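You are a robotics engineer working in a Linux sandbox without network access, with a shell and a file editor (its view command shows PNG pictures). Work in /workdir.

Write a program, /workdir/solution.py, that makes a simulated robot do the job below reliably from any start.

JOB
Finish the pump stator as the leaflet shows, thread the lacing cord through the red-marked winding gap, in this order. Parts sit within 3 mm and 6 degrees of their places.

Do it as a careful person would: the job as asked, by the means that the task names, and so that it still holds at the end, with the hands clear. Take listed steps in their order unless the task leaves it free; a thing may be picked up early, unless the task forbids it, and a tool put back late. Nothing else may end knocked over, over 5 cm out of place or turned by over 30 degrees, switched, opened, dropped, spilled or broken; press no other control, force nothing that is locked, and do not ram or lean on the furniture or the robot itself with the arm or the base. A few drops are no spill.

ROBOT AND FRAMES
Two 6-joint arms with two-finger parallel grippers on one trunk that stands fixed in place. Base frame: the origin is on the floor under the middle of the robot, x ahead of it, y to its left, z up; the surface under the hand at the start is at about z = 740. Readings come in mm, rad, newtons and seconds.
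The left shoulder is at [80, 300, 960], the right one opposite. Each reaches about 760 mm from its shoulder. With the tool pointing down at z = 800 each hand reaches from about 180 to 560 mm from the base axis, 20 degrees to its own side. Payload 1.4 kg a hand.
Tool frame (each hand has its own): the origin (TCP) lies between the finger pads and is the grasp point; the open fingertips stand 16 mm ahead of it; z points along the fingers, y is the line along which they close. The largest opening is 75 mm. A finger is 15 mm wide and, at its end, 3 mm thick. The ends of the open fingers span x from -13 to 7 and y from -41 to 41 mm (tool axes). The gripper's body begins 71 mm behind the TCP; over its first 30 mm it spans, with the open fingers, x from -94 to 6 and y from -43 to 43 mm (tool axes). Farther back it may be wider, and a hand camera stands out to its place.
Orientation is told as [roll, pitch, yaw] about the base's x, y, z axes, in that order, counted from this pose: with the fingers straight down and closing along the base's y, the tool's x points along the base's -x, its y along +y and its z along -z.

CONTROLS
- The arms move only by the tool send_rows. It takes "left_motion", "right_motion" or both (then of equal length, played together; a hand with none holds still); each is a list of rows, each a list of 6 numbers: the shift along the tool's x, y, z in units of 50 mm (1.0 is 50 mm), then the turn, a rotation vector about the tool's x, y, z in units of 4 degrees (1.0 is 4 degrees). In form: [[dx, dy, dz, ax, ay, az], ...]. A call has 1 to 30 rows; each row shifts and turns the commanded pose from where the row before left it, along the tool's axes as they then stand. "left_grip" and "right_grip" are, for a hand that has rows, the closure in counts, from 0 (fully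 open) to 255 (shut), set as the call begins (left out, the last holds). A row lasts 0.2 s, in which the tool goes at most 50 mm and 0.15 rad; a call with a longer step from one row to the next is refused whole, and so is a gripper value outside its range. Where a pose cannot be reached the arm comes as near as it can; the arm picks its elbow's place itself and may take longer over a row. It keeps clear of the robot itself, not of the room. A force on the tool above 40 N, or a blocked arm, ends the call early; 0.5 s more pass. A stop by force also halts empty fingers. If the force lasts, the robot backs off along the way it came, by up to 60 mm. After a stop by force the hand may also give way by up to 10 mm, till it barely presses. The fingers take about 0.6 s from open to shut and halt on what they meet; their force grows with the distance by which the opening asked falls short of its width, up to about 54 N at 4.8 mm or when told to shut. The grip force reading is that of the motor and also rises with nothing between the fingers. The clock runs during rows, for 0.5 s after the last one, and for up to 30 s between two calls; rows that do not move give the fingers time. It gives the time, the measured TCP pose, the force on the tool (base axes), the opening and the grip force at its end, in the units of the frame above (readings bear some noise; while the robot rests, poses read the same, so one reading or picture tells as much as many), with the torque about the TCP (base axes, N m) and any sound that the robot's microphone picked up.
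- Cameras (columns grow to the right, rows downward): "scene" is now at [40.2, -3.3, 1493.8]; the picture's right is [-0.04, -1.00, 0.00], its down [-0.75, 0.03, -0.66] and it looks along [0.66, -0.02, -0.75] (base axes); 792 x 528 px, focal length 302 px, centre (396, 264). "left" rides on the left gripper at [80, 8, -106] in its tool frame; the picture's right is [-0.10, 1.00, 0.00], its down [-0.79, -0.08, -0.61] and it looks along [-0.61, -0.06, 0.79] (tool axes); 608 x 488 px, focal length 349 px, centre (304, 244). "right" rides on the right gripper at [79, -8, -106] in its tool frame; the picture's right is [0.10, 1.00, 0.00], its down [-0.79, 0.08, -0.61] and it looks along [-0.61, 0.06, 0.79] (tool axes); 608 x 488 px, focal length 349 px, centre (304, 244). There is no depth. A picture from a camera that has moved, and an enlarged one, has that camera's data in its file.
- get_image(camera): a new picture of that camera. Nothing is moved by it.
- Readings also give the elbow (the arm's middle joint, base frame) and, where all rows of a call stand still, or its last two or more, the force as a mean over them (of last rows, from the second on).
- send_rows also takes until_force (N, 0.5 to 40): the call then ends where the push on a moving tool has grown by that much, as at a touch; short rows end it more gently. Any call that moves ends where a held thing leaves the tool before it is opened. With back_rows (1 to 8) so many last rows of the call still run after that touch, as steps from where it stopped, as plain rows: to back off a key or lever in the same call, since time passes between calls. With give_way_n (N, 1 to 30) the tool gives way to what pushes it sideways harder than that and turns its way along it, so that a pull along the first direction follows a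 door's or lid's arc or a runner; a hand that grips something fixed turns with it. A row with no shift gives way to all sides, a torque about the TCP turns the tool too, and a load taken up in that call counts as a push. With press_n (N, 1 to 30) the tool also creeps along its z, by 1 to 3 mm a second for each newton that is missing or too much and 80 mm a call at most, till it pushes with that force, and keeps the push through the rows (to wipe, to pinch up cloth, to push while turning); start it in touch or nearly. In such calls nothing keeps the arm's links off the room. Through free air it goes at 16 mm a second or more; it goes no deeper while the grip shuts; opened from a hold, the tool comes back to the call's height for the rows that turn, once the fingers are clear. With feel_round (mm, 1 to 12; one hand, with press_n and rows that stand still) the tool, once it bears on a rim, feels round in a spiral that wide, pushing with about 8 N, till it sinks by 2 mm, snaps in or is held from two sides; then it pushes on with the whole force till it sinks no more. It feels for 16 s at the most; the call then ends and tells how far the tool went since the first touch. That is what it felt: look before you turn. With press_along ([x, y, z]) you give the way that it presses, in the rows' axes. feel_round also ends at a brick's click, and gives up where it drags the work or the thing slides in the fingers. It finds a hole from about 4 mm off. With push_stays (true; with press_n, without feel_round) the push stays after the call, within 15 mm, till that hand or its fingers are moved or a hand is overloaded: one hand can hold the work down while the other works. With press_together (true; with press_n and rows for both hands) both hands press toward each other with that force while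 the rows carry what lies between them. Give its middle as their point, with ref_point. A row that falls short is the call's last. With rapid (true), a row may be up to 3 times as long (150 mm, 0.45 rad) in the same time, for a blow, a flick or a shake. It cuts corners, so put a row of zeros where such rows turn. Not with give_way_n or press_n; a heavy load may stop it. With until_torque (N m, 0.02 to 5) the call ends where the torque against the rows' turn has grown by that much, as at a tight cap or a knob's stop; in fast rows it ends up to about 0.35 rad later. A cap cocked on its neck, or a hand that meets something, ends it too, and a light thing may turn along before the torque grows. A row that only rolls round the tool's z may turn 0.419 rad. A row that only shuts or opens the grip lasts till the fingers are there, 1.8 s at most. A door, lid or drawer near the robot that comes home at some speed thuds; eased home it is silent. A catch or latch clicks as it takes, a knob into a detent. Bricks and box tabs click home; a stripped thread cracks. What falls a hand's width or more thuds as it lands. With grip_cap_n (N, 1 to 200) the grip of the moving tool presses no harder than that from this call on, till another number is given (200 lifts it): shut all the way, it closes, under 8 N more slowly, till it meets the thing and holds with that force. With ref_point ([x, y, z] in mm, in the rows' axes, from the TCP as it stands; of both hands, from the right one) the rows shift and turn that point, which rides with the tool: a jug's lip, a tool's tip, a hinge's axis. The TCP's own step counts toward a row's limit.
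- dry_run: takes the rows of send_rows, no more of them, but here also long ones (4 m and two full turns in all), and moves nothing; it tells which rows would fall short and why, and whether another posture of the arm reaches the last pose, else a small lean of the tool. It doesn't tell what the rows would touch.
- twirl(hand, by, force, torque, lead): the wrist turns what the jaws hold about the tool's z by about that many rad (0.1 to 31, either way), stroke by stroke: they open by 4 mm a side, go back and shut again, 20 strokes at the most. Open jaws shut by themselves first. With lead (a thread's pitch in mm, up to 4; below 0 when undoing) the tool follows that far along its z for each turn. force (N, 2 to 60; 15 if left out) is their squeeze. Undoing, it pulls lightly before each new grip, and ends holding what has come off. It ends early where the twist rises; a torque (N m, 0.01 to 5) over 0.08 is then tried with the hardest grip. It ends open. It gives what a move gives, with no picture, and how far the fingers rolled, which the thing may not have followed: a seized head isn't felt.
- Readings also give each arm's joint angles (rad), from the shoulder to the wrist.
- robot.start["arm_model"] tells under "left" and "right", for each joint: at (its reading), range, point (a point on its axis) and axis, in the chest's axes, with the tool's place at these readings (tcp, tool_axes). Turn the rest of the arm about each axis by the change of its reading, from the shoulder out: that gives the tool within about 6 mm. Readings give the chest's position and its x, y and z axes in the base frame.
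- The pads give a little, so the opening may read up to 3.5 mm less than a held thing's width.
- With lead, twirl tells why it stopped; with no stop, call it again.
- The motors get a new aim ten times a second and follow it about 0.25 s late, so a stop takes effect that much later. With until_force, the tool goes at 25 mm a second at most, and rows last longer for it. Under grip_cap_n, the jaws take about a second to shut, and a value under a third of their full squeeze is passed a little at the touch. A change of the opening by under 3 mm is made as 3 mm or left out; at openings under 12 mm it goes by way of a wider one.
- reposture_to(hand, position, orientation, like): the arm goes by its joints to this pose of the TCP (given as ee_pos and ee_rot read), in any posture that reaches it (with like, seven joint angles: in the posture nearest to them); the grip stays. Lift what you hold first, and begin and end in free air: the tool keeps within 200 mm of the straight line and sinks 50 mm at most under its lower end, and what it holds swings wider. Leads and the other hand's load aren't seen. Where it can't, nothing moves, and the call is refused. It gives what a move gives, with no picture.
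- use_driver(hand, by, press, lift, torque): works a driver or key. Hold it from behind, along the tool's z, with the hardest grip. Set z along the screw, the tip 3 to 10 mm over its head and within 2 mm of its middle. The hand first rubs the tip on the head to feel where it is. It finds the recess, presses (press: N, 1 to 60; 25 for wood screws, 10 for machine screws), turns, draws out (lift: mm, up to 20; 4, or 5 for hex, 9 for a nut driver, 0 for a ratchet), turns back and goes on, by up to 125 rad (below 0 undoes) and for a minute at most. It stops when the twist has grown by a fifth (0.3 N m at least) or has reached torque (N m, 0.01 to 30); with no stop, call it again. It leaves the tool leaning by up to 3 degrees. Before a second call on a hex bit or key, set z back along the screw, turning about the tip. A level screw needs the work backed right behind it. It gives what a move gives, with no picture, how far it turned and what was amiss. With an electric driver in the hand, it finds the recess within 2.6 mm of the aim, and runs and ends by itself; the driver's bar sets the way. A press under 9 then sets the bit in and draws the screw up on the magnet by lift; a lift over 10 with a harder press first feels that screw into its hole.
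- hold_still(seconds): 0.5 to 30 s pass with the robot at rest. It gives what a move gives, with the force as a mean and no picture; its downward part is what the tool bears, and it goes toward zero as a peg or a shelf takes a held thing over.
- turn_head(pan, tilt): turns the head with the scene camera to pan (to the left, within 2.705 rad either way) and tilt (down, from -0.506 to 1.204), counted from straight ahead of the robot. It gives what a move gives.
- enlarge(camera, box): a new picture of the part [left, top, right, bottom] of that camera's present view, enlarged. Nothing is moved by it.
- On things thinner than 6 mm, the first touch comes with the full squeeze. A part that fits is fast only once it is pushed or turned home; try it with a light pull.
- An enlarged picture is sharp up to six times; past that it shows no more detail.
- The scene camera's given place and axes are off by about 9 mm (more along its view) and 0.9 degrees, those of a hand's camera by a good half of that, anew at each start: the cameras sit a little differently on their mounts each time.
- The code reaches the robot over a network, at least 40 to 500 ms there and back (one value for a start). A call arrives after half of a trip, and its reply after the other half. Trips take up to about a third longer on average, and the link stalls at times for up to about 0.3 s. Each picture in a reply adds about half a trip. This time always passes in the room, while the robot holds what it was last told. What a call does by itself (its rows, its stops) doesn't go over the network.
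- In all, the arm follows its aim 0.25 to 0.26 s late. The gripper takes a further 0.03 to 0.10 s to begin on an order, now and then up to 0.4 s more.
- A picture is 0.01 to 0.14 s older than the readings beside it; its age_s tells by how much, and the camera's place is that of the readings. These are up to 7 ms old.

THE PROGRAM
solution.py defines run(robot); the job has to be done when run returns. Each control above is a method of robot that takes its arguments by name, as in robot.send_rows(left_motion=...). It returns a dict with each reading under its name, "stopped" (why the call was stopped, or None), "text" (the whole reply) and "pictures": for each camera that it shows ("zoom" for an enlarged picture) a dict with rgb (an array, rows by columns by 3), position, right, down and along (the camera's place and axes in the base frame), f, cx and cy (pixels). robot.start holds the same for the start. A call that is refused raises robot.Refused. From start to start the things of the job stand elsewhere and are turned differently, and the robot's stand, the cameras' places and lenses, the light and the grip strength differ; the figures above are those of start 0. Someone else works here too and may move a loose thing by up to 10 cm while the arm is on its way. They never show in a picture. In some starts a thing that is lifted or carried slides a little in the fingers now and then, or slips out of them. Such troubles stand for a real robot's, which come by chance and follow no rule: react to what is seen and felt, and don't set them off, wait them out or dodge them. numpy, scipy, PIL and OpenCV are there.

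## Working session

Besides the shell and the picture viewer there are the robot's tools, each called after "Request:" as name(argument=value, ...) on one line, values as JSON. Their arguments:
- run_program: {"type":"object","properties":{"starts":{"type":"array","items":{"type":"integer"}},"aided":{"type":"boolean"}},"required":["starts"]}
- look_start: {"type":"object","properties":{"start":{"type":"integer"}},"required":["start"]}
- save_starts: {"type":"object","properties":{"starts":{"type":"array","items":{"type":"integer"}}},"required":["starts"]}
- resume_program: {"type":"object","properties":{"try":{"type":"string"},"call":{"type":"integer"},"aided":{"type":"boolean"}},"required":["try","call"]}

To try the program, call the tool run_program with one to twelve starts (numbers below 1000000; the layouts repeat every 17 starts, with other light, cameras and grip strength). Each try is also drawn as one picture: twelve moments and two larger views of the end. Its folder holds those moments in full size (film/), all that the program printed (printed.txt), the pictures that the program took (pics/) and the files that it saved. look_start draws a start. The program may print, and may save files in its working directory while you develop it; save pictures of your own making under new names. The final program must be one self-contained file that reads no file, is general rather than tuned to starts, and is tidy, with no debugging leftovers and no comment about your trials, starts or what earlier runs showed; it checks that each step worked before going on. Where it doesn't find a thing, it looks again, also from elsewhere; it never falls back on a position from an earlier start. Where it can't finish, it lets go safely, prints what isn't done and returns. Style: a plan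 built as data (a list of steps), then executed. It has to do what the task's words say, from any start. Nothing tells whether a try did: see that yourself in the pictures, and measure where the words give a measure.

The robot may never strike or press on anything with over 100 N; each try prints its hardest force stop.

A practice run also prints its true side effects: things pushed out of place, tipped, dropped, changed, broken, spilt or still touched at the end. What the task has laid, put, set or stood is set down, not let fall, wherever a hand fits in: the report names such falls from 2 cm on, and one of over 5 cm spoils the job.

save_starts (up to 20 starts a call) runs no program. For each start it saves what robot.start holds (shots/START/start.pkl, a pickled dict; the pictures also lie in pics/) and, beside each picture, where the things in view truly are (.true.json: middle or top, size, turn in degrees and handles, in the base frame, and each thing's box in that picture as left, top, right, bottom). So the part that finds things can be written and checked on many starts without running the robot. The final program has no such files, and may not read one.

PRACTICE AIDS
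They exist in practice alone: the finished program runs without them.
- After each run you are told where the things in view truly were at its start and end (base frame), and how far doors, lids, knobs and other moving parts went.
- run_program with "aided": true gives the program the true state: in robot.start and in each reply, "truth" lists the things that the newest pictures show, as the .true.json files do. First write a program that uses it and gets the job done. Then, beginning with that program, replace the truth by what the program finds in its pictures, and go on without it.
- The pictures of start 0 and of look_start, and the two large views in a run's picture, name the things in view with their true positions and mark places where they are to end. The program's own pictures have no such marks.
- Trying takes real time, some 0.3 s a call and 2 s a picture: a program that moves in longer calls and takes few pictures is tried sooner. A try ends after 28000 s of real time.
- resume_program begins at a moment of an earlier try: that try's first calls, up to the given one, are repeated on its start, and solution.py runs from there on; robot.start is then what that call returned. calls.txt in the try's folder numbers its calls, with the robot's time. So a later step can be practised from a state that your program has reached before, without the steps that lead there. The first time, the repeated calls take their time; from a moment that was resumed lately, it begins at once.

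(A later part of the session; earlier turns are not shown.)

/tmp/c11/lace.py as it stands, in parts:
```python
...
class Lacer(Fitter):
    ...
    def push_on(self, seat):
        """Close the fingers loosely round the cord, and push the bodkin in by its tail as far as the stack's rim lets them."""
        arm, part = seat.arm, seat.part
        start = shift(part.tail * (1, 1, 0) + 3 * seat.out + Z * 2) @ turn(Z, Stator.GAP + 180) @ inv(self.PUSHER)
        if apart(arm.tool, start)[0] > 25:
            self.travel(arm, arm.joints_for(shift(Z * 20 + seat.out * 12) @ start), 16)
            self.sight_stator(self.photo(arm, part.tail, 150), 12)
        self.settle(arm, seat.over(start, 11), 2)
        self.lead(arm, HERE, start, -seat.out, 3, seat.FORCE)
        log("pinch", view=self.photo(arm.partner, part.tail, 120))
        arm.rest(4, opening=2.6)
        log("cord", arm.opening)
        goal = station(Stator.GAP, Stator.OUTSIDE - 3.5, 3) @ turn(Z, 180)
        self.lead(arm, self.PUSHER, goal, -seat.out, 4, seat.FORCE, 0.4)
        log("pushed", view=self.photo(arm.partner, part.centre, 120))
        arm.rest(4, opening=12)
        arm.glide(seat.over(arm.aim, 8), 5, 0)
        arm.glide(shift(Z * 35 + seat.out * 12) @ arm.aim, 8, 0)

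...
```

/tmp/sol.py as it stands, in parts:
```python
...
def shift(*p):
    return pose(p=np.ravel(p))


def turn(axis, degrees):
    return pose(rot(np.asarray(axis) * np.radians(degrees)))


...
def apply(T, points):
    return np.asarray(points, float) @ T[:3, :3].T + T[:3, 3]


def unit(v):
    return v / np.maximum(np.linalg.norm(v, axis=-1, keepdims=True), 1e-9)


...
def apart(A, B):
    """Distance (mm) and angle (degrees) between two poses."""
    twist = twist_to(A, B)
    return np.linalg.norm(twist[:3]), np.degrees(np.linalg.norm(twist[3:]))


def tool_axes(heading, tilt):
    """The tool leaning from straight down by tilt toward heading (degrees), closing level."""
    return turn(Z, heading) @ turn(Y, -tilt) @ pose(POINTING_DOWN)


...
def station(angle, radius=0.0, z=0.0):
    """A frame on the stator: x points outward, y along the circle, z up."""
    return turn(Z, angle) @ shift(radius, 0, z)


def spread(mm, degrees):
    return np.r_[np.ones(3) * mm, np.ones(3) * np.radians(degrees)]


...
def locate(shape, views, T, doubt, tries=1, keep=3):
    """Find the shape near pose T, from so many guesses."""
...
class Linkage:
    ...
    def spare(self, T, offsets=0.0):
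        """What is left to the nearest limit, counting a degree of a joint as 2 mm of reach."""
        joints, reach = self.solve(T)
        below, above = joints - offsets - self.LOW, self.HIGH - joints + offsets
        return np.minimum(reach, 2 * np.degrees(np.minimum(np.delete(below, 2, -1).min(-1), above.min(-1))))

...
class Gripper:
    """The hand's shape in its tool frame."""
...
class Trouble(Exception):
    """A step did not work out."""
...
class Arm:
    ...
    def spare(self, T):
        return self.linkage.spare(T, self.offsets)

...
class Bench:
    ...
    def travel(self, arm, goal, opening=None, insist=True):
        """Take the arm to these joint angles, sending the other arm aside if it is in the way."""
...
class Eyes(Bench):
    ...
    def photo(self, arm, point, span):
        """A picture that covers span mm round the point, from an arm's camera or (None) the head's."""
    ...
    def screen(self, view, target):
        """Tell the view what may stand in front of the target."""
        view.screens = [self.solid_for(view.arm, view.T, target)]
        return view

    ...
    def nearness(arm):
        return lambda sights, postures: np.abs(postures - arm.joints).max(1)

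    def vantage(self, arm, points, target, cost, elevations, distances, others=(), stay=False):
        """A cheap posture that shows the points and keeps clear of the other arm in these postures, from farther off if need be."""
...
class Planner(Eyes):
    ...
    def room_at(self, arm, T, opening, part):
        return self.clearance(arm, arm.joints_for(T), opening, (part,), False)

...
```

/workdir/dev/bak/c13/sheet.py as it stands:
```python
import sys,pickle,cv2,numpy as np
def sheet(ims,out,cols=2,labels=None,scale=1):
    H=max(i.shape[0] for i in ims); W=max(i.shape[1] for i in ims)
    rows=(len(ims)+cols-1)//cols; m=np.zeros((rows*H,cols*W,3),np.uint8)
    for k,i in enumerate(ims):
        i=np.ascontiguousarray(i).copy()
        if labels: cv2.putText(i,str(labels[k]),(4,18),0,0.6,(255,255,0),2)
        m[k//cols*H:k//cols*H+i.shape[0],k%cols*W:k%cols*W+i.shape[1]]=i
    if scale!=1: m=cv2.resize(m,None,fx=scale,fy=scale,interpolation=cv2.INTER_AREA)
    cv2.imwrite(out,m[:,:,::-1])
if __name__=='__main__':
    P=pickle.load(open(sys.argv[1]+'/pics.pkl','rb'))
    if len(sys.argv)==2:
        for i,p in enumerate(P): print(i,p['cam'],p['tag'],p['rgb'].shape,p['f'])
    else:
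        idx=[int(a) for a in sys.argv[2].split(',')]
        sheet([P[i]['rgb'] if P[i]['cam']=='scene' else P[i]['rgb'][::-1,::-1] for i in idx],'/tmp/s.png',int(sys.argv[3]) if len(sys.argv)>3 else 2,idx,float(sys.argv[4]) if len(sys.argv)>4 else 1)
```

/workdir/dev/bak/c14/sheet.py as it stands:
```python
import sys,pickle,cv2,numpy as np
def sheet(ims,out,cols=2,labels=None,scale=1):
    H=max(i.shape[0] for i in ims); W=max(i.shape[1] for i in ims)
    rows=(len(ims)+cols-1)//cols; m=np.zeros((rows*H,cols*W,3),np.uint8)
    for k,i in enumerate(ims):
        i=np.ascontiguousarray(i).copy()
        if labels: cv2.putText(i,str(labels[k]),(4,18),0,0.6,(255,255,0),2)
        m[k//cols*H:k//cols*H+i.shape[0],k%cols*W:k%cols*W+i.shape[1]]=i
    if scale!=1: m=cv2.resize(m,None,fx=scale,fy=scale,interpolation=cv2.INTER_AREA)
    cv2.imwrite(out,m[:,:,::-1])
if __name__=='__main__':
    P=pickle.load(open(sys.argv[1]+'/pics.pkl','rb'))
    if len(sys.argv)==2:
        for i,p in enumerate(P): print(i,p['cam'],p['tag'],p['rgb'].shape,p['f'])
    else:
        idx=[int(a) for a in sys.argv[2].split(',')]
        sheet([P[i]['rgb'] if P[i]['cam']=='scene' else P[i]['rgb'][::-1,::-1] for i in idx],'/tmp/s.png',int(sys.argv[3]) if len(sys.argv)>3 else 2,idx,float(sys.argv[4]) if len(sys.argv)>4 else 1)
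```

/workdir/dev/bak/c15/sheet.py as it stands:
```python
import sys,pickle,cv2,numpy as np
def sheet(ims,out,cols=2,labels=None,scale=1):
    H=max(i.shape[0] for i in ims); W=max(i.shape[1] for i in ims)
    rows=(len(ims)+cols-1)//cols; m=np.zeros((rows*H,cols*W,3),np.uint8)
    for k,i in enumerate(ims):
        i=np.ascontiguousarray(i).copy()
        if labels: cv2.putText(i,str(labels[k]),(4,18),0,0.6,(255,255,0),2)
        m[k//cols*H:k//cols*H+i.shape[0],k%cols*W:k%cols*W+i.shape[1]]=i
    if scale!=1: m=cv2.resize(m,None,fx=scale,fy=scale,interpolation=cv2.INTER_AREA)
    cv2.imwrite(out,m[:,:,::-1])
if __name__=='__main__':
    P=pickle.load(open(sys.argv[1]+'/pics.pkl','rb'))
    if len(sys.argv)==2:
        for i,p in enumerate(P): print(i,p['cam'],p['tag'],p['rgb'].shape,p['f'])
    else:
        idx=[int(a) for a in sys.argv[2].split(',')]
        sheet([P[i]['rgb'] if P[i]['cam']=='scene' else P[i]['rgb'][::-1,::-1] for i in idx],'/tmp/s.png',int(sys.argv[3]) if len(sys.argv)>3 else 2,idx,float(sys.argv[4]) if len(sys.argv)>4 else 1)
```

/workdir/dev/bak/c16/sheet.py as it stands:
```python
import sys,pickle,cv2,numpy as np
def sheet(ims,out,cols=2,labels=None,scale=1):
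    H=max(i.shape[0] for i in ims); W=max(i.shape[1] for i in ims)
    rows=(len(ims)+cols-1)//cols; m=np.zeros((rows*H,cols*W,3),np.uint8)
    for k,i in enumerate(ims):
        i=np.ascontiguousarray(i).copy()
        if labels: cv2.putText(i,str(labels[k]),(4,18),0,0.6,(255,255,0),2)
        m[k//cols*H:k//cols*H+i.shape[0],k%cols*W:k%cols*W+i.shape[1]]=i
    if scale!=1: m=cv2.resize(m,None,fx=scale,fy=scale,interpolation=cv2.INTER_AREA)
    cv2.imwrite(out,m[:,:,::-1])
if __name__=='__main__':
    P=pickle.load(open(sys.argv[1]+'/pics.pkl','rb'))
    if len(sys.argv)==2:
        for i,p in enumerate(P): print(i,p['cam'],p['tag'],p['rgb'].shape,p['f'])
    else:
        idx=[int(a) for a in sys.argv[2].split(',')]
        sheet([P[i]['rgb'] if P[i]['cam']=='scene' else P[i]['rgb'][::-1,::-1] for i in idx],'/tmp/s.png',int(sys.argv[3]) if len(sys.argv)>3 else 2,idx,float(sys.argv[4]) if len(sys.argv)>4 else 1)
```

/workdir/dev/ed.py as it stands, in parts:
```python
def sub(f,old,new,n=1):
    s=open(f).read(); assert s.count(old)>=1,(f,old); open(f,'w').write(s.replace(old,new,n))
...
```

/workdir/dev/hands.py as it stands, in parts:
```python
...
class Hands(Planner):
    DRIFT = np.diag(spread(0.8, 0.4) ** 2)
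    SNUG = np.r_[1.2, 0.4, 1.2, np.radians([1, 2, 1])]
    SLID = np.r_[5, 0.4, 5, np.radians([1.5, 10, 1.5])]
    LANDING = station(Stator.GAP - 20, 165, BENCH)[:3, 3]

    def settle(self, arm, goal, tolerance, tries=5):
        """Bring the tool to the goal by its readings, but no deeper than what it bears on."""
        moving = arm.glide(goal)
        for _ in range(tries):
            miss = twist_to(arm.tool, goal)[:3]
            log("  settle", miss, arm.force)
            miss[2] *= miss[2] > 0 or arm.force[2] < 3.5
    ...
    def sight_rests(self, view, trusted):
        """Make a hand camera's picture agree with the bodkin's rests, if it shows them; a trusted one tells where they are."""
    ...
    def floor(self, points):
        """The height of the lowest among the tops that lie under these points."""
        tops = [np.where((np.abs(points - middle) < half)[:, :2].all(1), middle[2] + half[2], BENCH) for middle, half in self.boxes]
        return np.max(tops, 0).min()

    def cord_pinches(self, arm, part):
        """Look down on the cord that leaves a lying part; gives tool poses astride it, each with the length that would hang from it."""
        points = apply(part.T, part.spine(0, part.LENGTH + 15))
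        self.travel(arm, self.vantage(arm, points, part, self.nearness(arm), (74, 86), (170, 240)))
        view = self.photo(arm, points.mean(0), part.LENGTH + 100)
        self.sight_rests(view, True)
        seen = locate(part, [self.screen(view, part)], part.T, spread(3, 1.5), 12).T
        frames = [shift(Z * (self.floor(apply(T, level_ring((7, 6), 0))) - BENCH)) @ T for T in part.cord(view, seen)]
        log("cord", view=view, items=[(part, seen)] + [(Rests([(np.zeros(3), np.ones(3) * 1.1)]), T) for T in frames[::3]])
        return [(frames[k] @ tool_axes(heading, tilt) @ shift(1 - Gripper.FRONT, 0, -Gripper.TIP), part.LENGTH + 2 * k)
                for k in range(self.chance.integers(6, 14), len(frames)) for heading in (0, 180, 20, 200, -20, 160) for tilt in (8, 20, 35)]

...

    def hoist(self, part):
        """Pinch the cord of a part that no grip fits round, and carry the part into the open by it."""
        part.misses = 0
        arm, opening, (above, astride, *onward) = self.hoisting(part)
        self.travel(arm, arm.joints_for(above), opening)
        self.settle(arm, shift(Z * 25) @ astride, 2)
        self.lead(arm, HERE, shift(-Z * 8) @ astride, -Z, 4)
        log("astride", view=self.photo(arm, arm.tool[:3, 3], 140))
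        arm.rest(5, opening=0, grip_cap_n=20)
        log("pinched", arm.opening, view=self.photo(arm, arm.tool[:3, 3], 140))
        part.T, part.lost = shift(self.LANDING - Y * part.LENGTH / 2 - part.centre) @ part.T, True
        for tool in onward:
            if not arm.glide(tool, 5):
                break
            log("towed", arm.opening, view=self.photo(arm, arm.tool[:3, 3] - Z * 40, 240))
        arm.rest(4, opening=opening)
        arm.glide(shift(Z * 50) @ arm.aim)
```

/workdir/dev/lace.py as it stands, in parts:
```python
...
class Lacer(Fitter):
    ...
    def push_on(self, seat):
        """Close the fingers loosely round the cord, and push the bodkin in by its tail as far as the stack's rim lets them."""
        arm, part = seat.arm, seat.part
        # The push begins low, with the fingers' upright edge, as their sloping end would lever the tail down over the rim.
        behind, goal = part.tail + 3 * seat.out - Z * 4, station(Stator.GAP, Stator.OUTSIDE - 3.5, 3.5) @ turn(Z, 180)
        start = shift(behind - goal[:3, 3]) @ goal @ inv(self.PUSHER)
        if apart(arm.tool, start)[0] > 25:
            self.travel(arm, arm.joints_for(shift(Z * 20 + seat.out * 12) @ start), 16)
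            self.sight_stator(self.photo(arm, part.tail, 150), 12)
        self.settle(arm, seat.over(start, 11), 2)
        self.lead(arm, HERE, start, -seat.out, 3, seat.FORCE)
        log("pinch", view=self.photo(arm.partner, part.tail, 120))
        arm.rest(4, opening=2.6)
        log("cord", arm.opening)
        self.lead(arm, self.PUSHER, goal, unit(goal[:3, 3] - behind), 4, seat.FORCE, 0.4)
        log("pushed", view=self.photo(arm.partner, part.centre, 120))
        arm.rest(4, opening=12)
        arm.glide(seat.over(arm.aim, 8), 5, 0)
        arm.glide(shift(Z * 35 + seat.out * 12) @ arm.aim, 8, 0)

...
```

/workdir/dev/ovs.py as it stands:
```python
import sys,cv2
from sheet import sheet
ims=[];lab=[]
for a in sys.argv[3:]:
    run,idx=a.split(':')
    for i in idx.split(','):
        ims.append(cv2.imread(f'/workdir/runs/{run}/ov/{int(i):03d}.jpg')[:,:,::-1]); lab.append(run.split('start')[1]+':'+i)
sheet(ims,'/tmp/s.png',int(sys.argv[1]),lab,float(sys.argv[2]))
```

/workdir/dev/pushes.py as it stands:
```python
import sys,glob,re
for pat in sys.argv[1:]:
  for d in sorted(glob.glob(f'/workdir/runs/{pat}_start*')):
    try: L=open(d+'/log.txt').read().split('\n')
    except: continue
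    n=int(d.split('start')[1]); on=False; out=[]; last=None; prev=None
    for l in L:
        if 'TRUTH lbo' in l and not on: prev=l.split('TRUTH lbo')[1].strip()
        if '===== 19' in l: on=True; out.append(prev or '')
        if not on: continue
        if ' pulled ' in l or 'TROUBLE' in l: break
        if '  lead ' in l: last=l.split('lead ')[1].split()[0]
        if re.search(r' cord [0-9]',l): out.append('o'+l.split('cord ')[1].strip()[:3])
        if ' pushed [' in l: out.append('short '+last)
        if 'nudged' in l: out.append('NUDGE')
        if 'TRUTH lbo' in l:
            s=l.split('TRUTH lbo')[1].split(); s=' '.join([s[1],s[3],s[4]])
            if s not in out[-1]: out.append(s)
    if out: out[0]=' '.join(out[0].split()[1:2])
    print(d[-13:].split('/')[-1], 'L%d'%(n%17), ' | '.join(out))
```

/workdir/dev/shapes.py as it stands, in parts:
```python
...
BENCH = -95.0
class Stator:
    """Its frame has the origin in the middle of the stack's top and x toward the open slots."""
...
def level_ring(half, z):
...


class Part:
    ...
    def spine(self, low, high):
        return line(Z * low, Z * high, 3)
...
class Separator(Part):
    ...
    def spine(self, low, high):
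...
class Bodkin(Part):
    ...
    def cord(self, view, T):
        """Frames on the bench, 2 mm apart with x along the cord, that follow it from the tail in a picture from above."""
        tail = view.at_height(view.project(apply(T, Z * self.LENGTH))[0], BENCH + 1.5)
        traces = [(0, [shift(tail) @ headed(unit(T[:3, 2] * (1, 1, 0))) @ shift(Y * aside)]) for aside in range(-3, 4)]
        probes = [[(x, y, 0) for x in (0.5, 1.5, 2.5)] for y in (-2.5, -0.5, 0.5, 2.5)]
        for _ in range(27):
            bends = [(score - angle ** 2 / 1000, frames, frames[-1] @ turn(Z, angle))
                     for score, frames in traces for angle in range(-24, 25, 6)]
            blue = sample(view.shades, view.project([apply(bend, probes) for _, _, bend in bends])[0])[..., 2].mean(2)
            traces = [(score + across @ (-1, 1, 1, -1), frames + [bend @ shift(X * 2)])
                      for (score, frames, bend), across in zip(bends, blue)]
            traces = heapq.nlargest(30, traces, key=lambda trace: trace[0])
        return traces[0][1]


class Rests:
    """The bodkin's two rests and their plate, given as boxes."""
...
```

View /tmp/s.png

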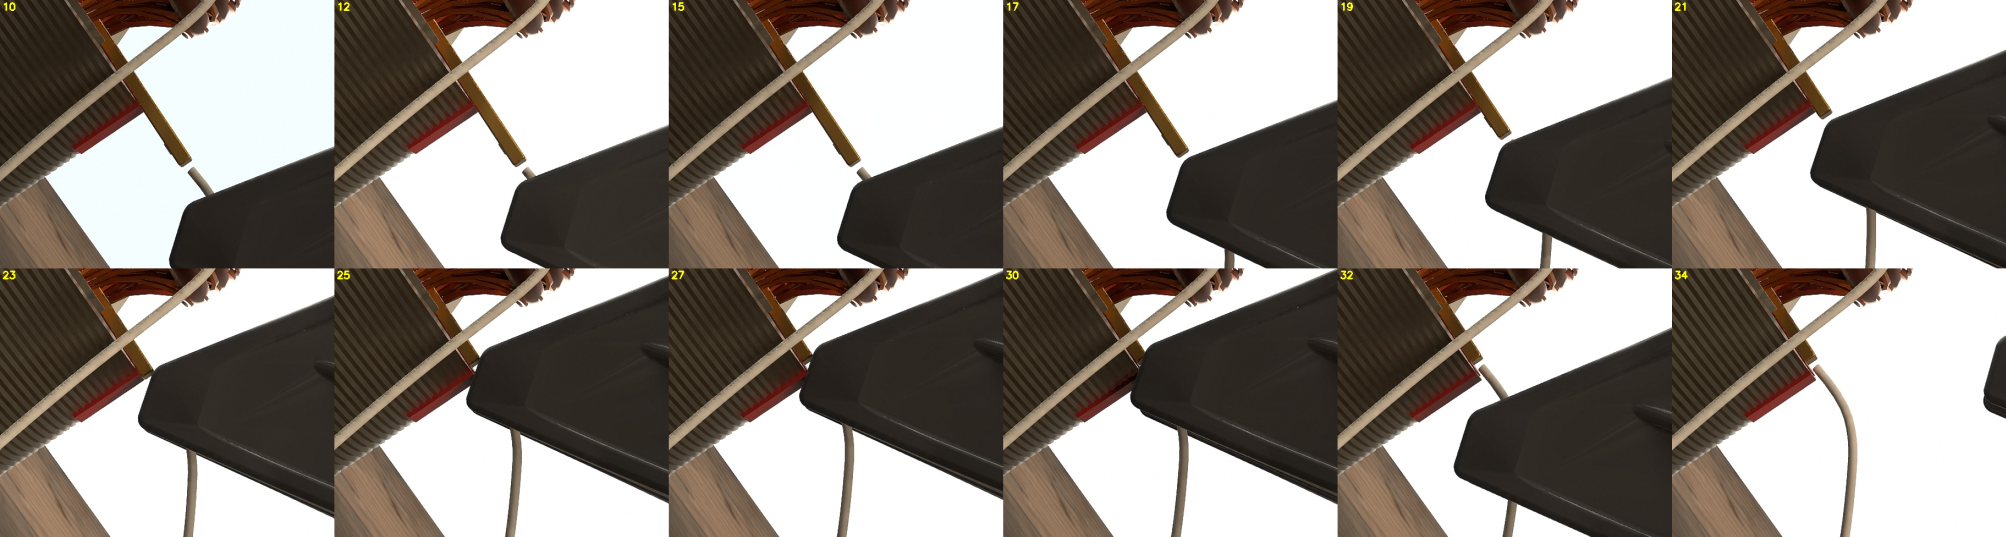

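```bash
cd /workdir/dev; ./py - <<'E'
from ed import *
sub('lace.py','''        behind, goal = part.tail + 3 * seat.out - Z * 4, station(Stator.GAP, Stator.OUTSIDE - 3.5, 3.5) @ turn(Z, 180)
        start = shift(behind - goal[:3, 3]) @ goal @ inv(self.PUSHER)
''','''        goal = station(Stator.GAP, Stator.OUTSIDE - 3.5, 3) @ turn(Z, 180)
        behind = (part.tail + 3 * seat.out - goal[:3, 3]) * (1, 1, 0)
        start = shift(behind - Z * (behind @ seat.out) / 3) @ goal @ inv(self.PUSHER)
''')
sub('lace.py','''unit(goal[:3, 3] - behind), 4''','''unit(Z / 3 - seat.out), 4''')
s=open('hands.py').read()
a=s.index('    def cord_pinches'); b=s.index('    def hoist(self')
s=s[:a]+'''    def trace_cord(self, arm, part):
        """Look down on the cord that leaves a lying part; gives frames along it, 2 mm apart."""
        points = apply(part.T, part.spine(0, part.LENGTH + 25))
        self.travel(arm, self.vantage(arm, points, part, self.nearness(arm), (74, 86), (170, 240)))
        view = self.photo(arm, points.mean(0), part.LENGTH + 110)
        self.sight_rests(view, True)
        seen = locate(part, [self.screen(view, part)], part.T, spread(3, 1.5), 12).T
        frames = [shift(Z * (self.floor(apply(T, level_ring((7, 6), 0))) - BENCH)) @ T for T in part.cord(view, seen)]
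        log("cord", view=view, items=[(part, seen)] + [(Rests([(np.zeros(3), np.ones(3) * 1.1)]), T) for T in frames[::3]])
        return frames

    def hoisting(self, part):
        """An arm, its opening, and the poses of its tool that go astride the part's cord, lift it, and trail it down in the open."""
        nearest = self.nearest(part.centre)
        for arm in (nearest, nearest.partner):
            frames = list(enumerate(self.trace_cord(arm, part)))[self.chance.integers(6, 14):]
            for opening, (k, frame), heading, tilt in itertools.product((24, 18, 12), frames, (0, 180, 20, 200, -20, 160), (8, 20, 35)):
                tool, upright = (frame @ tool_axes(heading, lean) @ shift(1 - Gripper.FRONT, 0, -Gripper.TIP) for lean in (tilt, 0))
                high = Z * (part.LENGTH + 2 * k + 20)
                stops = np.vstack([part.centre + high, apply(self.LANDING, [high, (part.LENGTH + k, 0, k + 5)])]) - frame[:3, 3]
                stroke = np.array([shift(Z * height) @ tool for height in (45, 0, 20)] + [shift(stop) @ upright for stop in stops])
                if arm.spare(stroke).min() > 12 and all(self.room_at(arm, T, 1.4 * opening, part) > 0.5 for T in stroke):
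                    log("tow", opening, k, arm.name, tool[:3, 2], tool[:3, 1], frame[:3, 3])
                    return arm, opening, stroke
        raise Trouble(f"no finger reaches the {part.NAME}")

'''+s[b:]
open('hands.py','w').write(s)
sub('hands.py','''    LANDING = station(Stator.GAP - 20, 165, BENCH)[:3, 3]''','''    # A hoisted bodkin comes down here with its tail along x, so that the slack of its cord can't fall across it.
    LANDING = station(Stator.GAP + 8, 175, BENCH) @ turn(Z, -38)''')
sub('hands.py','''shift(self.LANDING - Y * part.LENGTH / 2 - part.centre) @ part.T, True''','''shift(apply(self.LANDING, X * part.LENGTH / 2) - part.centre) @ part.T, True''')
sub('shapes.py','for _ in range(27):','for _ in range(33):')
E
echo '{"all":{"limit":9000,"light":1,"skip":[5,6,7,8,9,10,11,12,13,14,15,16]}}' > drive.json; rm -rf ../runs/05[56]_*/{ov,cp,pics} ../runs/054_*/pics
```

```text
(no output)
```

Request:
run_program(starts=[16,33,67,84,135,152], aided=true)

```text
start 16: the program ran to its end; ended at 481 s after 193 calls; force stops 0; side effects: none; picture: runs/057_start16/film.png
truly, at the start (base frame, mm): slot wedge middle [446.0, 465.0, 779.0], turned -90.0 degrees; slot wedge middle [446.0, 429.0, 779.0], turned -90.0 degrees; slot wedge middle [446.0, 393.0, 779.0], turned -90.0 degrees; slot wedge middle [446.0, 357.0, 779.0], turned -90.0 degrees; slot wedge middle [446.0, 321.0, 779.0], turned -90.0 degrees; slot wedge middle [446.0, 285.0, 779.0], turned -90.0 degrees; phase separator middle [425.0, -100.0, 766.0], turned -90.0 degrees; phase separator middle [425.0, -148.0, 766.0], turned -90.0 degrees; phase separator middle [425.0, -196.0, 766.0], turned -90.0 degrees; red lead sleeve middle [425.0, -282.0, 782.0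], turned -90.0 degrees; yellow lead sleeve middle [425.0, -319.0, 782.0], turned -90.0 degrees; blue lead sleeve middle [425.0, -245.0, 782.0], turned -90.0 degrees; lacing cord middle [406.0, 47.0, 772.0]; red-marked winding gap top [454.0, 104.0, 843.0], turned -45.0 degrees; lacing bodkin middle [443.0, -6.0, 742.0], turned -90.0 degrees; pump stator leaflet middle [758.0, 133.0, 873.0], turned -85.0 degrees
truly, at the end (base frame, mm): slot wedge middle [446.0, 465.0, 779.0], turned -90.0 degrees; slot wedge middle [446.0, 429.0, 779.0], turned -90.0 degrees; slot wedge middle [446.0, 393.0, 779.0], turned -90.0 degrees; slot wedge middle [446.0, 357.0, 779.0], turned -90.0 degrees; slot wedge middle [446.0, 321.0, 779.0], turned -90.0 degrees; slot wedge middle [446.0, 285.0, 779.0], turned -90.0 degrees; phase separator middle [425.0, -100.0, 766.0], turned -90.0 degrees; phase separator middle [425.0, -148.0, 766.0], turned -90.0 degrees; phase separator middle [425.0, -196.0, 766.0], turned -90.0 degrees; red lead sleeve middle [425.0, -282.0, 782.0], turned -90.0 degrees; yellow lead sleeve middle [425.0, -319.0, 782.0], turned -90.0 degrees; blue lead sleeve middle [425.0, -245.0, 782.0], turned -90.0 degrees; lacing cord middle [418.0, 129.0, 824.0]; red-marked winding gap top [454.0, 104.0, 843.0], turned -45.0 degrees; yellow patch lead middle [400.0, 649.0, 743.0]; lacing bodkin middle [380.0, 218.0, 742.0], turned -117.0 degrees

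start 33: the program ran to its end; ended at 522 s after 200 calls; force stops 0; side effects: none; picture: runs/057_start33/film.png
truly, at the start (base frame, mm): slot wedge middle [446.0, 465.0, 779.0], turned -90.0 degrees; slot wedge middle [446.0, 429.0, 779.0], turned -90.0 degrees; slot wedge middle [446.0, 393.0, 779.0], turned -90.0 degrees; slot wedge middle [446.0, 357.0, 779.0], turned -90.0 degrees; slot wedge middle [446.0, 321.0, 779.0], turned -90.0 degrees; slot wedge middle [446.0, 285.0, 779.0], turned -90.0 degrees; phase separator middle [425.0, -100.0, 766.0], turned -90.0 degrees; phase separator middle [425.0, -148.0, 766.0], turned -90.0 degrees; phase separator middle [425.0, -196.0, 766.0], turned -90.0 degrees; red lead sleeve middle [425.0, -282.0, 782.0], turned -90.0 degrees; yellow lead sleeve middle [425.0, -319.0, 782.0], turned -90.0 degrees; blue lead sleeve middle [425.0, -245.0, 782.0], turned -90.0 degrees; lacing cord middle [406.0, 47.0, 772.0]; red-marked winding gap top [454.0, 104.0, 843.0], turned -45.0 degrees; lacing bodkin middle [443.0, -6.0, 742.0], turned -90.0 degrees; blue patch lead middle [500.0, 649.0, 743.0]
truly, at the end (base frame, mm): slot wedge middle [446.0, 465.0, 779.0], turned -90.0 degrees; slot wedge middle [446.0, 429.0, 779.0], turned -90.0 degrees; slot wedge middle [446.0, 393.0, 779.0], turned -90.0 degrees; slot wedge middle [446.0, 357.0, 779.0], turned -90.0 degrees; slot wedge middle [446.0, 321.0, 779.0], turned -90.0 degrees; slot wedge middle [446.0, 285.0, 779.0], turned -90.0 degrees; phase separator middle [425.0, -100.0, 766.0], turned -90.0 degrees; phase separator middle [425.0, -148.0, 766.0], turned -90.0 degrees; phase separator middle [425.0, -196.0, 766.0], turned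 -90.0 degrees; red lead sleeve middle [425.0, -282.0, 782.0], turned -90.0 degrees; yellow lead sleeve middle [425.0, -319.0, 782.0], turned -90.0 degrees; blue lead sleeve middle [425.0, -245.0, 782.0], turned -90.0 degrees; lacing cord middle [418.0, 128.0, 824.0]; red-marked winding gap top [454.0, 104.0, 843.0], turned -45.0 degrees; yellow patch lead middle [400.0, 649.0, 743.0]; lacing bodkin middle [386.0, 213.0, 741.0], turned -133.0 degrees

start 67: the program ran to its end; ended at 511 s after 205 calls; force stops 0; side effects: none; picture: runs/057_start67/film.png
truly, at the start (base frame, mm): slot wedge middle [446.0, 465.0, 779.0], turned -90.0 degrees; slot wedge middle [446.0, 429.0, 779.0], turned -90.0 degrees; slot wedge middle [446.0, 393.0, 779.0], turned -90.0 degrees; slot wedge middle [446.0, 357.0, 779.0], turned -90.0 degrees; slot wedge middle [446.0, 321.0, 779.0], turned -90.0 degrees; slot wedge middle [446.0, 285.0, 779.0], turned -90.0 degrees; phase separator middle [425.0, -100.0, 766.0], turned -90.0 degrees; phase separator middle [425.0, -148.0, 766.0], turned -90.0 degrees; phase separator middle [425.0, -196.0, 766.0], turned -90.0 degrees; red lead sleeve middle [425.0, -282.0, 782.0], turned -90.0 degrees; yellow lead sleeve middle [425.0, -319.0, 782.0], turned -90.0 degrees; blue lead sleeve middle [425.0, -245.0, 782.0], turned -90.0 degrees; lacing cord middle [406.0, 47.0, 772.0]; red-marked winding gap top [454.0, 104.0, 843.0], turned -45.0 degrees; lacing bodkin middle [443.0, -6.0, 742.0], turned -90.0 degrees; blue patch lead middle [500.0, 649.0, 743.0]
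truly, at the end (base frame, mm): slot wedge middle [446.0, 465.0, 779.0], turned -90.0 degrees; slot wedge middle [446.0, 429.0, 779.0], turned -90.0 degrees; slot wedge middle [446.0, 393.0, 779.0], turned -90.0 degrees; slot wedge middle [446.0, 357.0, 779.0], turned -90.0 degrees; slot wedge middle [446.0, 321.0, 779.0], turned -90.0 degrees; slot wedge middle [446.0, 285.0, 779.0], turned -90.0 degrees; phase separator middle [425.0, -100.0, 766.0], turned -90.0 degrees; phase separator middle [425.0, -148.0, 766.0], turned -90.0 degrees; phase separator middle [425.0, -196.0, 766.0], turned -90.0 degrees; red lead sleeve middle [425.0, -282.0, 782.0], turned -90.0 degrees; yellow lead sleeve middle [425.0, -319.0, 782.0], turned -90.0 degrees; blue lead sleeve middle [425.0, -245.0, 782.0], turned -90.0 degrees; lacing cord middle [416.0, 129.0, 823.0]; red-marked winding gap top [454.0, 104.0, 843.0], turned -45.0 degrees; yellow patch lead middle [400.0, 649.0, 743.0]; lacing bodkin middle [385.0, 216.0, 741.0], turned -134.0 degrees

start 84: the program ran to its end; ended at 692 s after 250 calls; force stops 0; side effects: none; picture: runs/057_start84/film.png
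truly, at the start (base frame, mm): slot wedge middle [446.0, 465.0, 779.0], turned -90.0 degrees; slot wedge middle [446.0, 429.0, 779.0], turned -90.0 degrees; slot wedge middle [446.0, 393.0, 779.0], turned -90.0 degrees; slot wedge middle [446.0, 357.0, 779.0], turned -90.0 degrees; slot wedge middle [446.0, 321.0, 779.0], turned -90.0 degrees; slot wedge middle [446.0, 285.0, 779.0], turned -90.0 degrees; phase separator middle [425.0, -100.0, 766.0], turned -90.0 degrees; phase separator middle [425.0, -148.0, 766.0], turned -90.0 degrees; phase separator middle [425.0, -196.0, 766.0], turned -90.0 degrees; red lead sleeve middle [425.0, -282.0, 782.0], turned -90.0 degrees; yellow lead sleeve middle [425.0, -319.0, 782.0], turned -90.0 degrees; blue lead sleeve middle [425.0, -245.0, 782.0], turned -90.0 degrees; lacing cord middle [406.0, 47.0, 772.0]; red-marked winding gap top [454.0, 104.0, 843.0], turned -45.0 degrees; lacing bodkin middle [443.0, -6.0, 742.0], turned -90.0 degrees; blue patch lead middle [500.0, 649.0, 743.0]
truly, at the end (base frame, mm): slot wedge middle [446.0, 465.0, 779.0], turned -90.0 degrees; slot wedge middle [446.0, 429.0, 779.0], turned -90.0 degrees; slot wedge middle [446.0, 393.0, 779.0], turned -90.0 degrees; slot wedge middle [446.0, 357.0, 779.0], turned -90.0 degrees; slot wedge middle [446.0, 321.0, 779.0], turned -90.0 degrees; slot wedge middle [446.0, 285.0, 779.0], turned -90.0 degrees; phase separator middle [425.0, -100.0, 766.0], turned -90.0 degrees; phase separator middle [425.0, -148.0, 766.0], turned -90.0 degrees; phase separator middle [425.0, -196.0, 766.0], turned -90.0 degrees; red lead sleeve middle [425.0, -282.0, 782.0], turned -90.0 degrees; yellow lead sleeve middle [425.0, -319.0, 782.0], turned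 -90.0 degrees; blue lead sleeve middle [425.0, -245.0, 782.0], turned -90.0 degrees; lacing cord middle [418.0, 136.0, 821.0]; red-marked winding gap top [454.0, 104.0, 843.0], turned -45.0 degrees; lacing bodkin middle [382.0, 245.0, 741.0], turned -119.0 degrees; yellow patch lead middle [400.0, 649.0, 743.0]

start 135: the program ran to its end; ended at 484 s after 198 calls; force stops 0; side effects: none; picture: runs/057_start135/film.png
truly, at the start (base frame, mm): slot wedge middle [446.0, 465.0, 779.0], turned -90.0 degrees; slot wedge middle [446.0, 429.0, 779.0], turned -90.0 degrees; slot wedge middle [446.0, 393.0, 779.0], turned -90.0 degrees; slot wedge middle [446.0, 357.0, 779.0], turned -90.0 degrees; slot wedge middle [446.0, 321.0, 779.0], turned -90.0 degrees; slot wedge middle [446.0, 285.0, 779.0], turned -90.0 degrees; phase separator middle [425.0, -100.0, 766.0], turned -90.0 degrees; phase separator middle [425.0, -148.0, 766.0], turned -90.0 degrees; phase separator middle [425.0, -196.0, 766.0], turned -90.0 degrees; red lead sleeve middle [425.0, -282.0, 782.0], turned -90.0 degrees; yellow lead sleeve middle [425.0, -319.0, 782.0], turned -90.0 degrees; blue lead sleeve middle [425.0, -245.0, 782.0], turned -90.0 degrees; lacing cord middle [406.0, 47.0, 772.0]; red-marked winding gap top [454.0, 104.0, 843.0], turned -45.0 degrees; lacing bodkin middle [443.0, -6.0, 742.0], turned -90.0 degrees; blue patch lead middle [500.0, 649.0, 743.0]
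truly, at the end (base frame, mm): slot wedge middle [446.0, 465.0, 779.0], turned -90.0 degrees; slot wedge middle [446.0, 429.0, 779.0], turned -90.0 degrees; slot wedge middle [446.0, 393.0, 779.0], turned -90.0 degrees; slot wedge middle [446.0, 357.0, 779.0], turned -90.0 degrees; slot wedge middle [446.0, 321.0, 779.0], turned -90.0 degrees; slot wedge middle [446.0, 285.0, 779.0], turned -90.0 degrees; phase separator middle [425.0, -100.0, 766.0], turned -90.0 degrees; phase separator middle [425.0, -148.0, 766.0], turned -90.0 degrees; phase separator middle [425.0, -196.0, 766.0], turned -90.0 degrees; red lead sleeve middle [425.0, -282.0, 782.0], turned -90.0 degrees; yellow lead sleeve middle [425.0, -319.0, 782.0], turned -90.0 degrees; blue lead sleeve middle [425.0, -245.0, 782.0], turned -90.0 degrees; lacing cord middle [416.0, 130.0, 823.0]; red-marked winding gap top [454.0, 104.0, 843.0], turned -45.0 degrees; yellow patch lead middle [400.0, 649.0, 743.0]; lacing bodkin middle [385.0, 215.0, 742.0], turned -133.0 degrees

start 152: the program ran to its end; ended at 599 s after 244 calls; force stops 0; side effects: none; picture: runs/057_start152/film.png
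truly, at the start (base frame, mm): slot wedge middle [446.0, 465.0, 779.0], turned -90.0 degrees; slot wedge middle [446.0, 429.0, 779.0], turned -90.0 degrees; slot wedge middle [446.0, 393.0, 779.0], turned -90.0 degrees; slot wedge middle [446.0, 357.0, 779.0], turned -90.0 degrees; slot wedge middle [446.0, 321.0, 779.0], turned -90.0 degrees; slot wedge middle [446.0, 285.0, 779.0], turned -90.0 degrees; phase separator middle [425.0, -100.0, 766.0], turned -90.0 degrees; phase separator middle [425.0, -148.0, 766.0], turned -90.0 degrees; phase separator middle [425.0, -196.0, 766.0], turned -90.0 degrees; red lead sleeve middle [425.0, -282.0, 782.0], turned -90.0 degrees; yellow lead sleeve middle [425.0, -319.0, 782.0], turned -90.0 degrees; blue lead sleeve middle [425.0, -245.0, 782.0], turned -90.0 degrees; lacing cord middle [406.0, 47.0, 772.0]; red-marked winding gap top [454.0, 104.0, 843.0], turned -45.0 degrees; lacing bodkin middle [443.0, -6.0, 742.0], turned -90.0 degrees; blue patch lead middle [500.0, 649.0, 743.0]
truly, at the end (base frame, mm): slot wedge middle [446.0, 465.0, 779.0], turned -90.0 degrees; slot wedge middle [446.0, 429.0, 779.0], turned -90.0 degrees; slot wedge middle [446.0, 393.0, 779.0], turned -90.0 degrees; slot wedge middle [446.0, 357.0, 779.0], turned -90.0 degrees; slot wedge middle [446.0, 321.0, 779.0], turned -90.0 degrees; slot wedge middle [446.0, 285.0, 779.0], turned -90.0 degrees; phase separator middle [425.0, -100.0, 766.0], turned -90.0 degrees; phase separator middle [425.0, -148.0, 766.0], turned -90.0 degrees; phase separator middle [425.0, -196.0, 766.0], turned -90.0 degrees; red lead sleeve middle [425.0, -282.0, 782.0], turned -90.0 degrees; yellow lead sleeve middle [425.0, -319.0, 782.0], turned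 -90.0 degrees; blue lead sleeve middle [425.0, -245.0, 782.0], turned -90.0 degrees; lacing cord middle [424.0, 136.0, 822.0]; red-marked winding gap top [454.0, 104.0, 843.0], turned -45.0 degrees; lacing bodkin middle [396.0, 234.0, 741.0], turned -117.0 degrees; yellow patch lead middle [400.0, 649.0, 743.0]
```

```bash
cd /workdir; grep -E "TROUBLE|SLID|ENTRY False|TEXT|tow [0-9]|bite|chain" runs/057_*/log.txt | cut -c1-190; cd dev; ./py pushes.py 057
```

```text
runs/057_start135/log.txt:  329 c40 t165 tow 24 30 right [-0.11  0.08 -0.99] [-0.58 -0.81  0.  ] [-100.44 -188.94  -93.5 ] 
runs/057_start135/log.txt:  439 c72 t240 chain 13.07 [('right', 150)] 18.00 
runs/057_start135/log.txt:  473 c84 t278 chain 7.43 [('right', 204)] 18.00 
runs/057_start135/log.txt:  668 c149 t382 bite 15.43 
runs/057_start152/log.txt:  327 c40 t156 tow 24 30 right [-0.11  0.08 -0.99] [-0.58 -0.81  0.  ] [-101.15 -189.83  -93.5 ] 
runs/057_start152/log.txt:  421 c72 t226 chain 32.38 [('left', 43)] 21.00 
runs/057_start152/log.txt:  435 c77 t250 TEXT ["left hand out of reach, approached as far as the arm can: row 1 (row 1: the arm would meet the robot's body; short by 4.0 mm and 0.0 rad)"] 
runs/057_start152/log.txt:  437 c79 t251 TEXT ["left hand out of reach, approached as far as the arm can: row 1 (row 1: the arm would meet the robot's body; short by 10.0 mm and 0.0 rad)"] 
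runs/057_start152/log.txt:  440 c83 t256 TROUBLE the fingers missed the lacing bodkin Traceback (most recent call last):
runs/057_start152/log.txt:    self.pick(chain)
runs/057_start152/log.txt:  480 c89 t277 chain 31.73 [('left', 43)] 21.00 
runs/057_start152/log.txt:  519 c101 t312 chain 63.36 [('left', 204), ('right', 184), ('left', 38)] 15.00 
runs/057_start152/log.txt:  585 c116 t348 chain 34.70 [('right', 204), ('left', 38)] 15.00 
runs/057_start152/log.txt:  614 c120 t374 SLID 
runs/057_start152/log.txt:  625 c120 t374 chain 34.70 [('right', 204), ('left', 38)] 15.00 
runs/057_start152/log.txt:  667 c136 t412 chain 5.54 [('left', 204)] 15.00 
runs/057_start152/log.txt:  833 c201 t521 bite 17.81 
runs/057_start16/log.txt:  336 c40 t157 tow 24 30 right [-0.11  0.08 -0.99] [-0.58 -0.81  0.  ] [-101.19 -189.49  -93.5 ] 
runs/057_start16/log.txt:  444 c72 t230 chain 13.46 [('right', 150)] 18.00 
runs/057_start16/log.txt:  483 c83 t273 chain 7.50 [('right', 204)] 21.00 
runs/057_start16/log.txt:  667 c143 t374 bite 15.74 
runs/057_start33/log.txt:  329 c41 t168 tow 24 29 right [-0.11  0.08 -0.99] [-0.6 -0.8  0. ] [-103.41 -188.69  -93.5 ] 
runs/057_start33/log.txt:  430 c71 t246 chain 16.16 [('right', 6)] 18.00 
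runs/057_start33/log.txt:  476 c87 t295 chain 7.50 [('right', 204)] 21.00 
runs/057_start33/log.txt:  684 c152 t416 bite 15.29 
runs/057_start67/log.txt:  327 c42 t172 tow 24 31 right [-0.11  0.08 -0.99] [-0.58 -0.81  0.  ] [-101.05 -188.18  -93.5 ] 
runs/057_start67/log.txt:  434 c73 t248 chain 16.79 [('right', 6)] 18.00 
runs/057_start67/log.txt:  477 c90 t298 chain 7.50 [('right', 204)] 21.00 
runs/057_start67/log.txt:  661 c155 t409 bite 15.38 
runs/057_start84/log.txt:  356 c45 t187 tow 24 31 right [-0.11  0.08 -0.99] [-0.58 -0.81  0.  ] [ -99.88 -190.08  -93.5 ] 
runs/057_start84/log.txt:  461 c79 t272 chain 35.03 [('left', 103)] 21.00 
runs/057_start84/log.txt:  480 c85 t304 TEXT ["left hand out of reach, approached as far as the arm can: row 2 (row 2: the arm would meet the robot's body; short by 8.0 mm and 0.0 rad)"] 
runs/057_start84/log.txt:  482 c87 t306 TEXT ["left hand out of reach, approached as far as the arm can: row 1 (row 1: the arm would meet the robot's body; short by 8.0 mm and 0.0 rad)"] 
runs/057_start84/log.txt:  486 c91 t312 TROUBLE the fingers missed the lacing bodkin Traceback (most recent call last):
runs/057_start84/log.txt:    self.pick(chain)
runs/057_start84/log.txt:  524 c99 t336 chain 35.49 [('left', 103)] 21.00 
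runs/057_start84/log.txt:  583 c111 t382 chain 63.42 [('left', 204), ('right', 82), ('left', 38)] 15.00 
runs/057_start84/log.txt:  651 c127 t430 chain 34.76 [('right', 204), ('left', 38)] 15.00 
runs/057_start84/log.txt:  710 c145 t480 chain 5.58 [('left', 204)] 15.00 
runs/057_start84/log.txt:  882 c204 t595 bite 18.07 
057_start135 L16 r63.6 | o2.5 | short 1.16 | r44.6 t90 y-132
057_start152 L16 r61.5 | o2.2 | short 0.95 | r42.4 t0 y-136
057_start16 L16 r65.8 | o2.3 | short 0.78 | r44.6 t90 y-132
057_start33 L16 r67.9 | o2.2 | short 1.12 | r43.9 t0 y-135
057_start67 L16 r67.2 | o2.2 | short 1.90 | r43.9 t0 y-138
057_start84 L16 r59.4 | o2.2 | short 0.99 | r42.4 t0 y-137
```

```bash
cd /workdir/dev; A=""; for s in 16 33 84 152; do grep "TRUTH lacing" ../runs/057_start$s/log.txt | sed -n 2p; i=$(grep -E " towed" ../runs/057_start$s/log.txt | sed 's/.*\[ov//;s/\]//' | tr '\n' ','); j=$(awk '/towed/{f=1} f' ../runs/057_start$s/log.txt | grep " study" | head -1 | sed 's/.*\[ov//;s/\]//'); k=$(grep " astride" ../runs/057_start$s/log.txt | head -1 | sed 's/.*\[ov//;s/\]//'); A="$A 057_start$s:$k,$i$j"; done; ./py ovs.py 6 0.6 $A
```

```text
  416 c72 t230 TRUTH lacing bodkin [-132. -151.  -93.] t90 y-160 
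  406 c71 t246 TRUTH lacing bodkin [-132. -152.  -94.] t0 y-162 
  449 c79 t272 TRUTH lacing bodkin [-166. -150.  -93.] t177 y172 
  397 c72 t226 TRUTH lacing bodkin [-162. -146.  -93.] t90 y-180 
```

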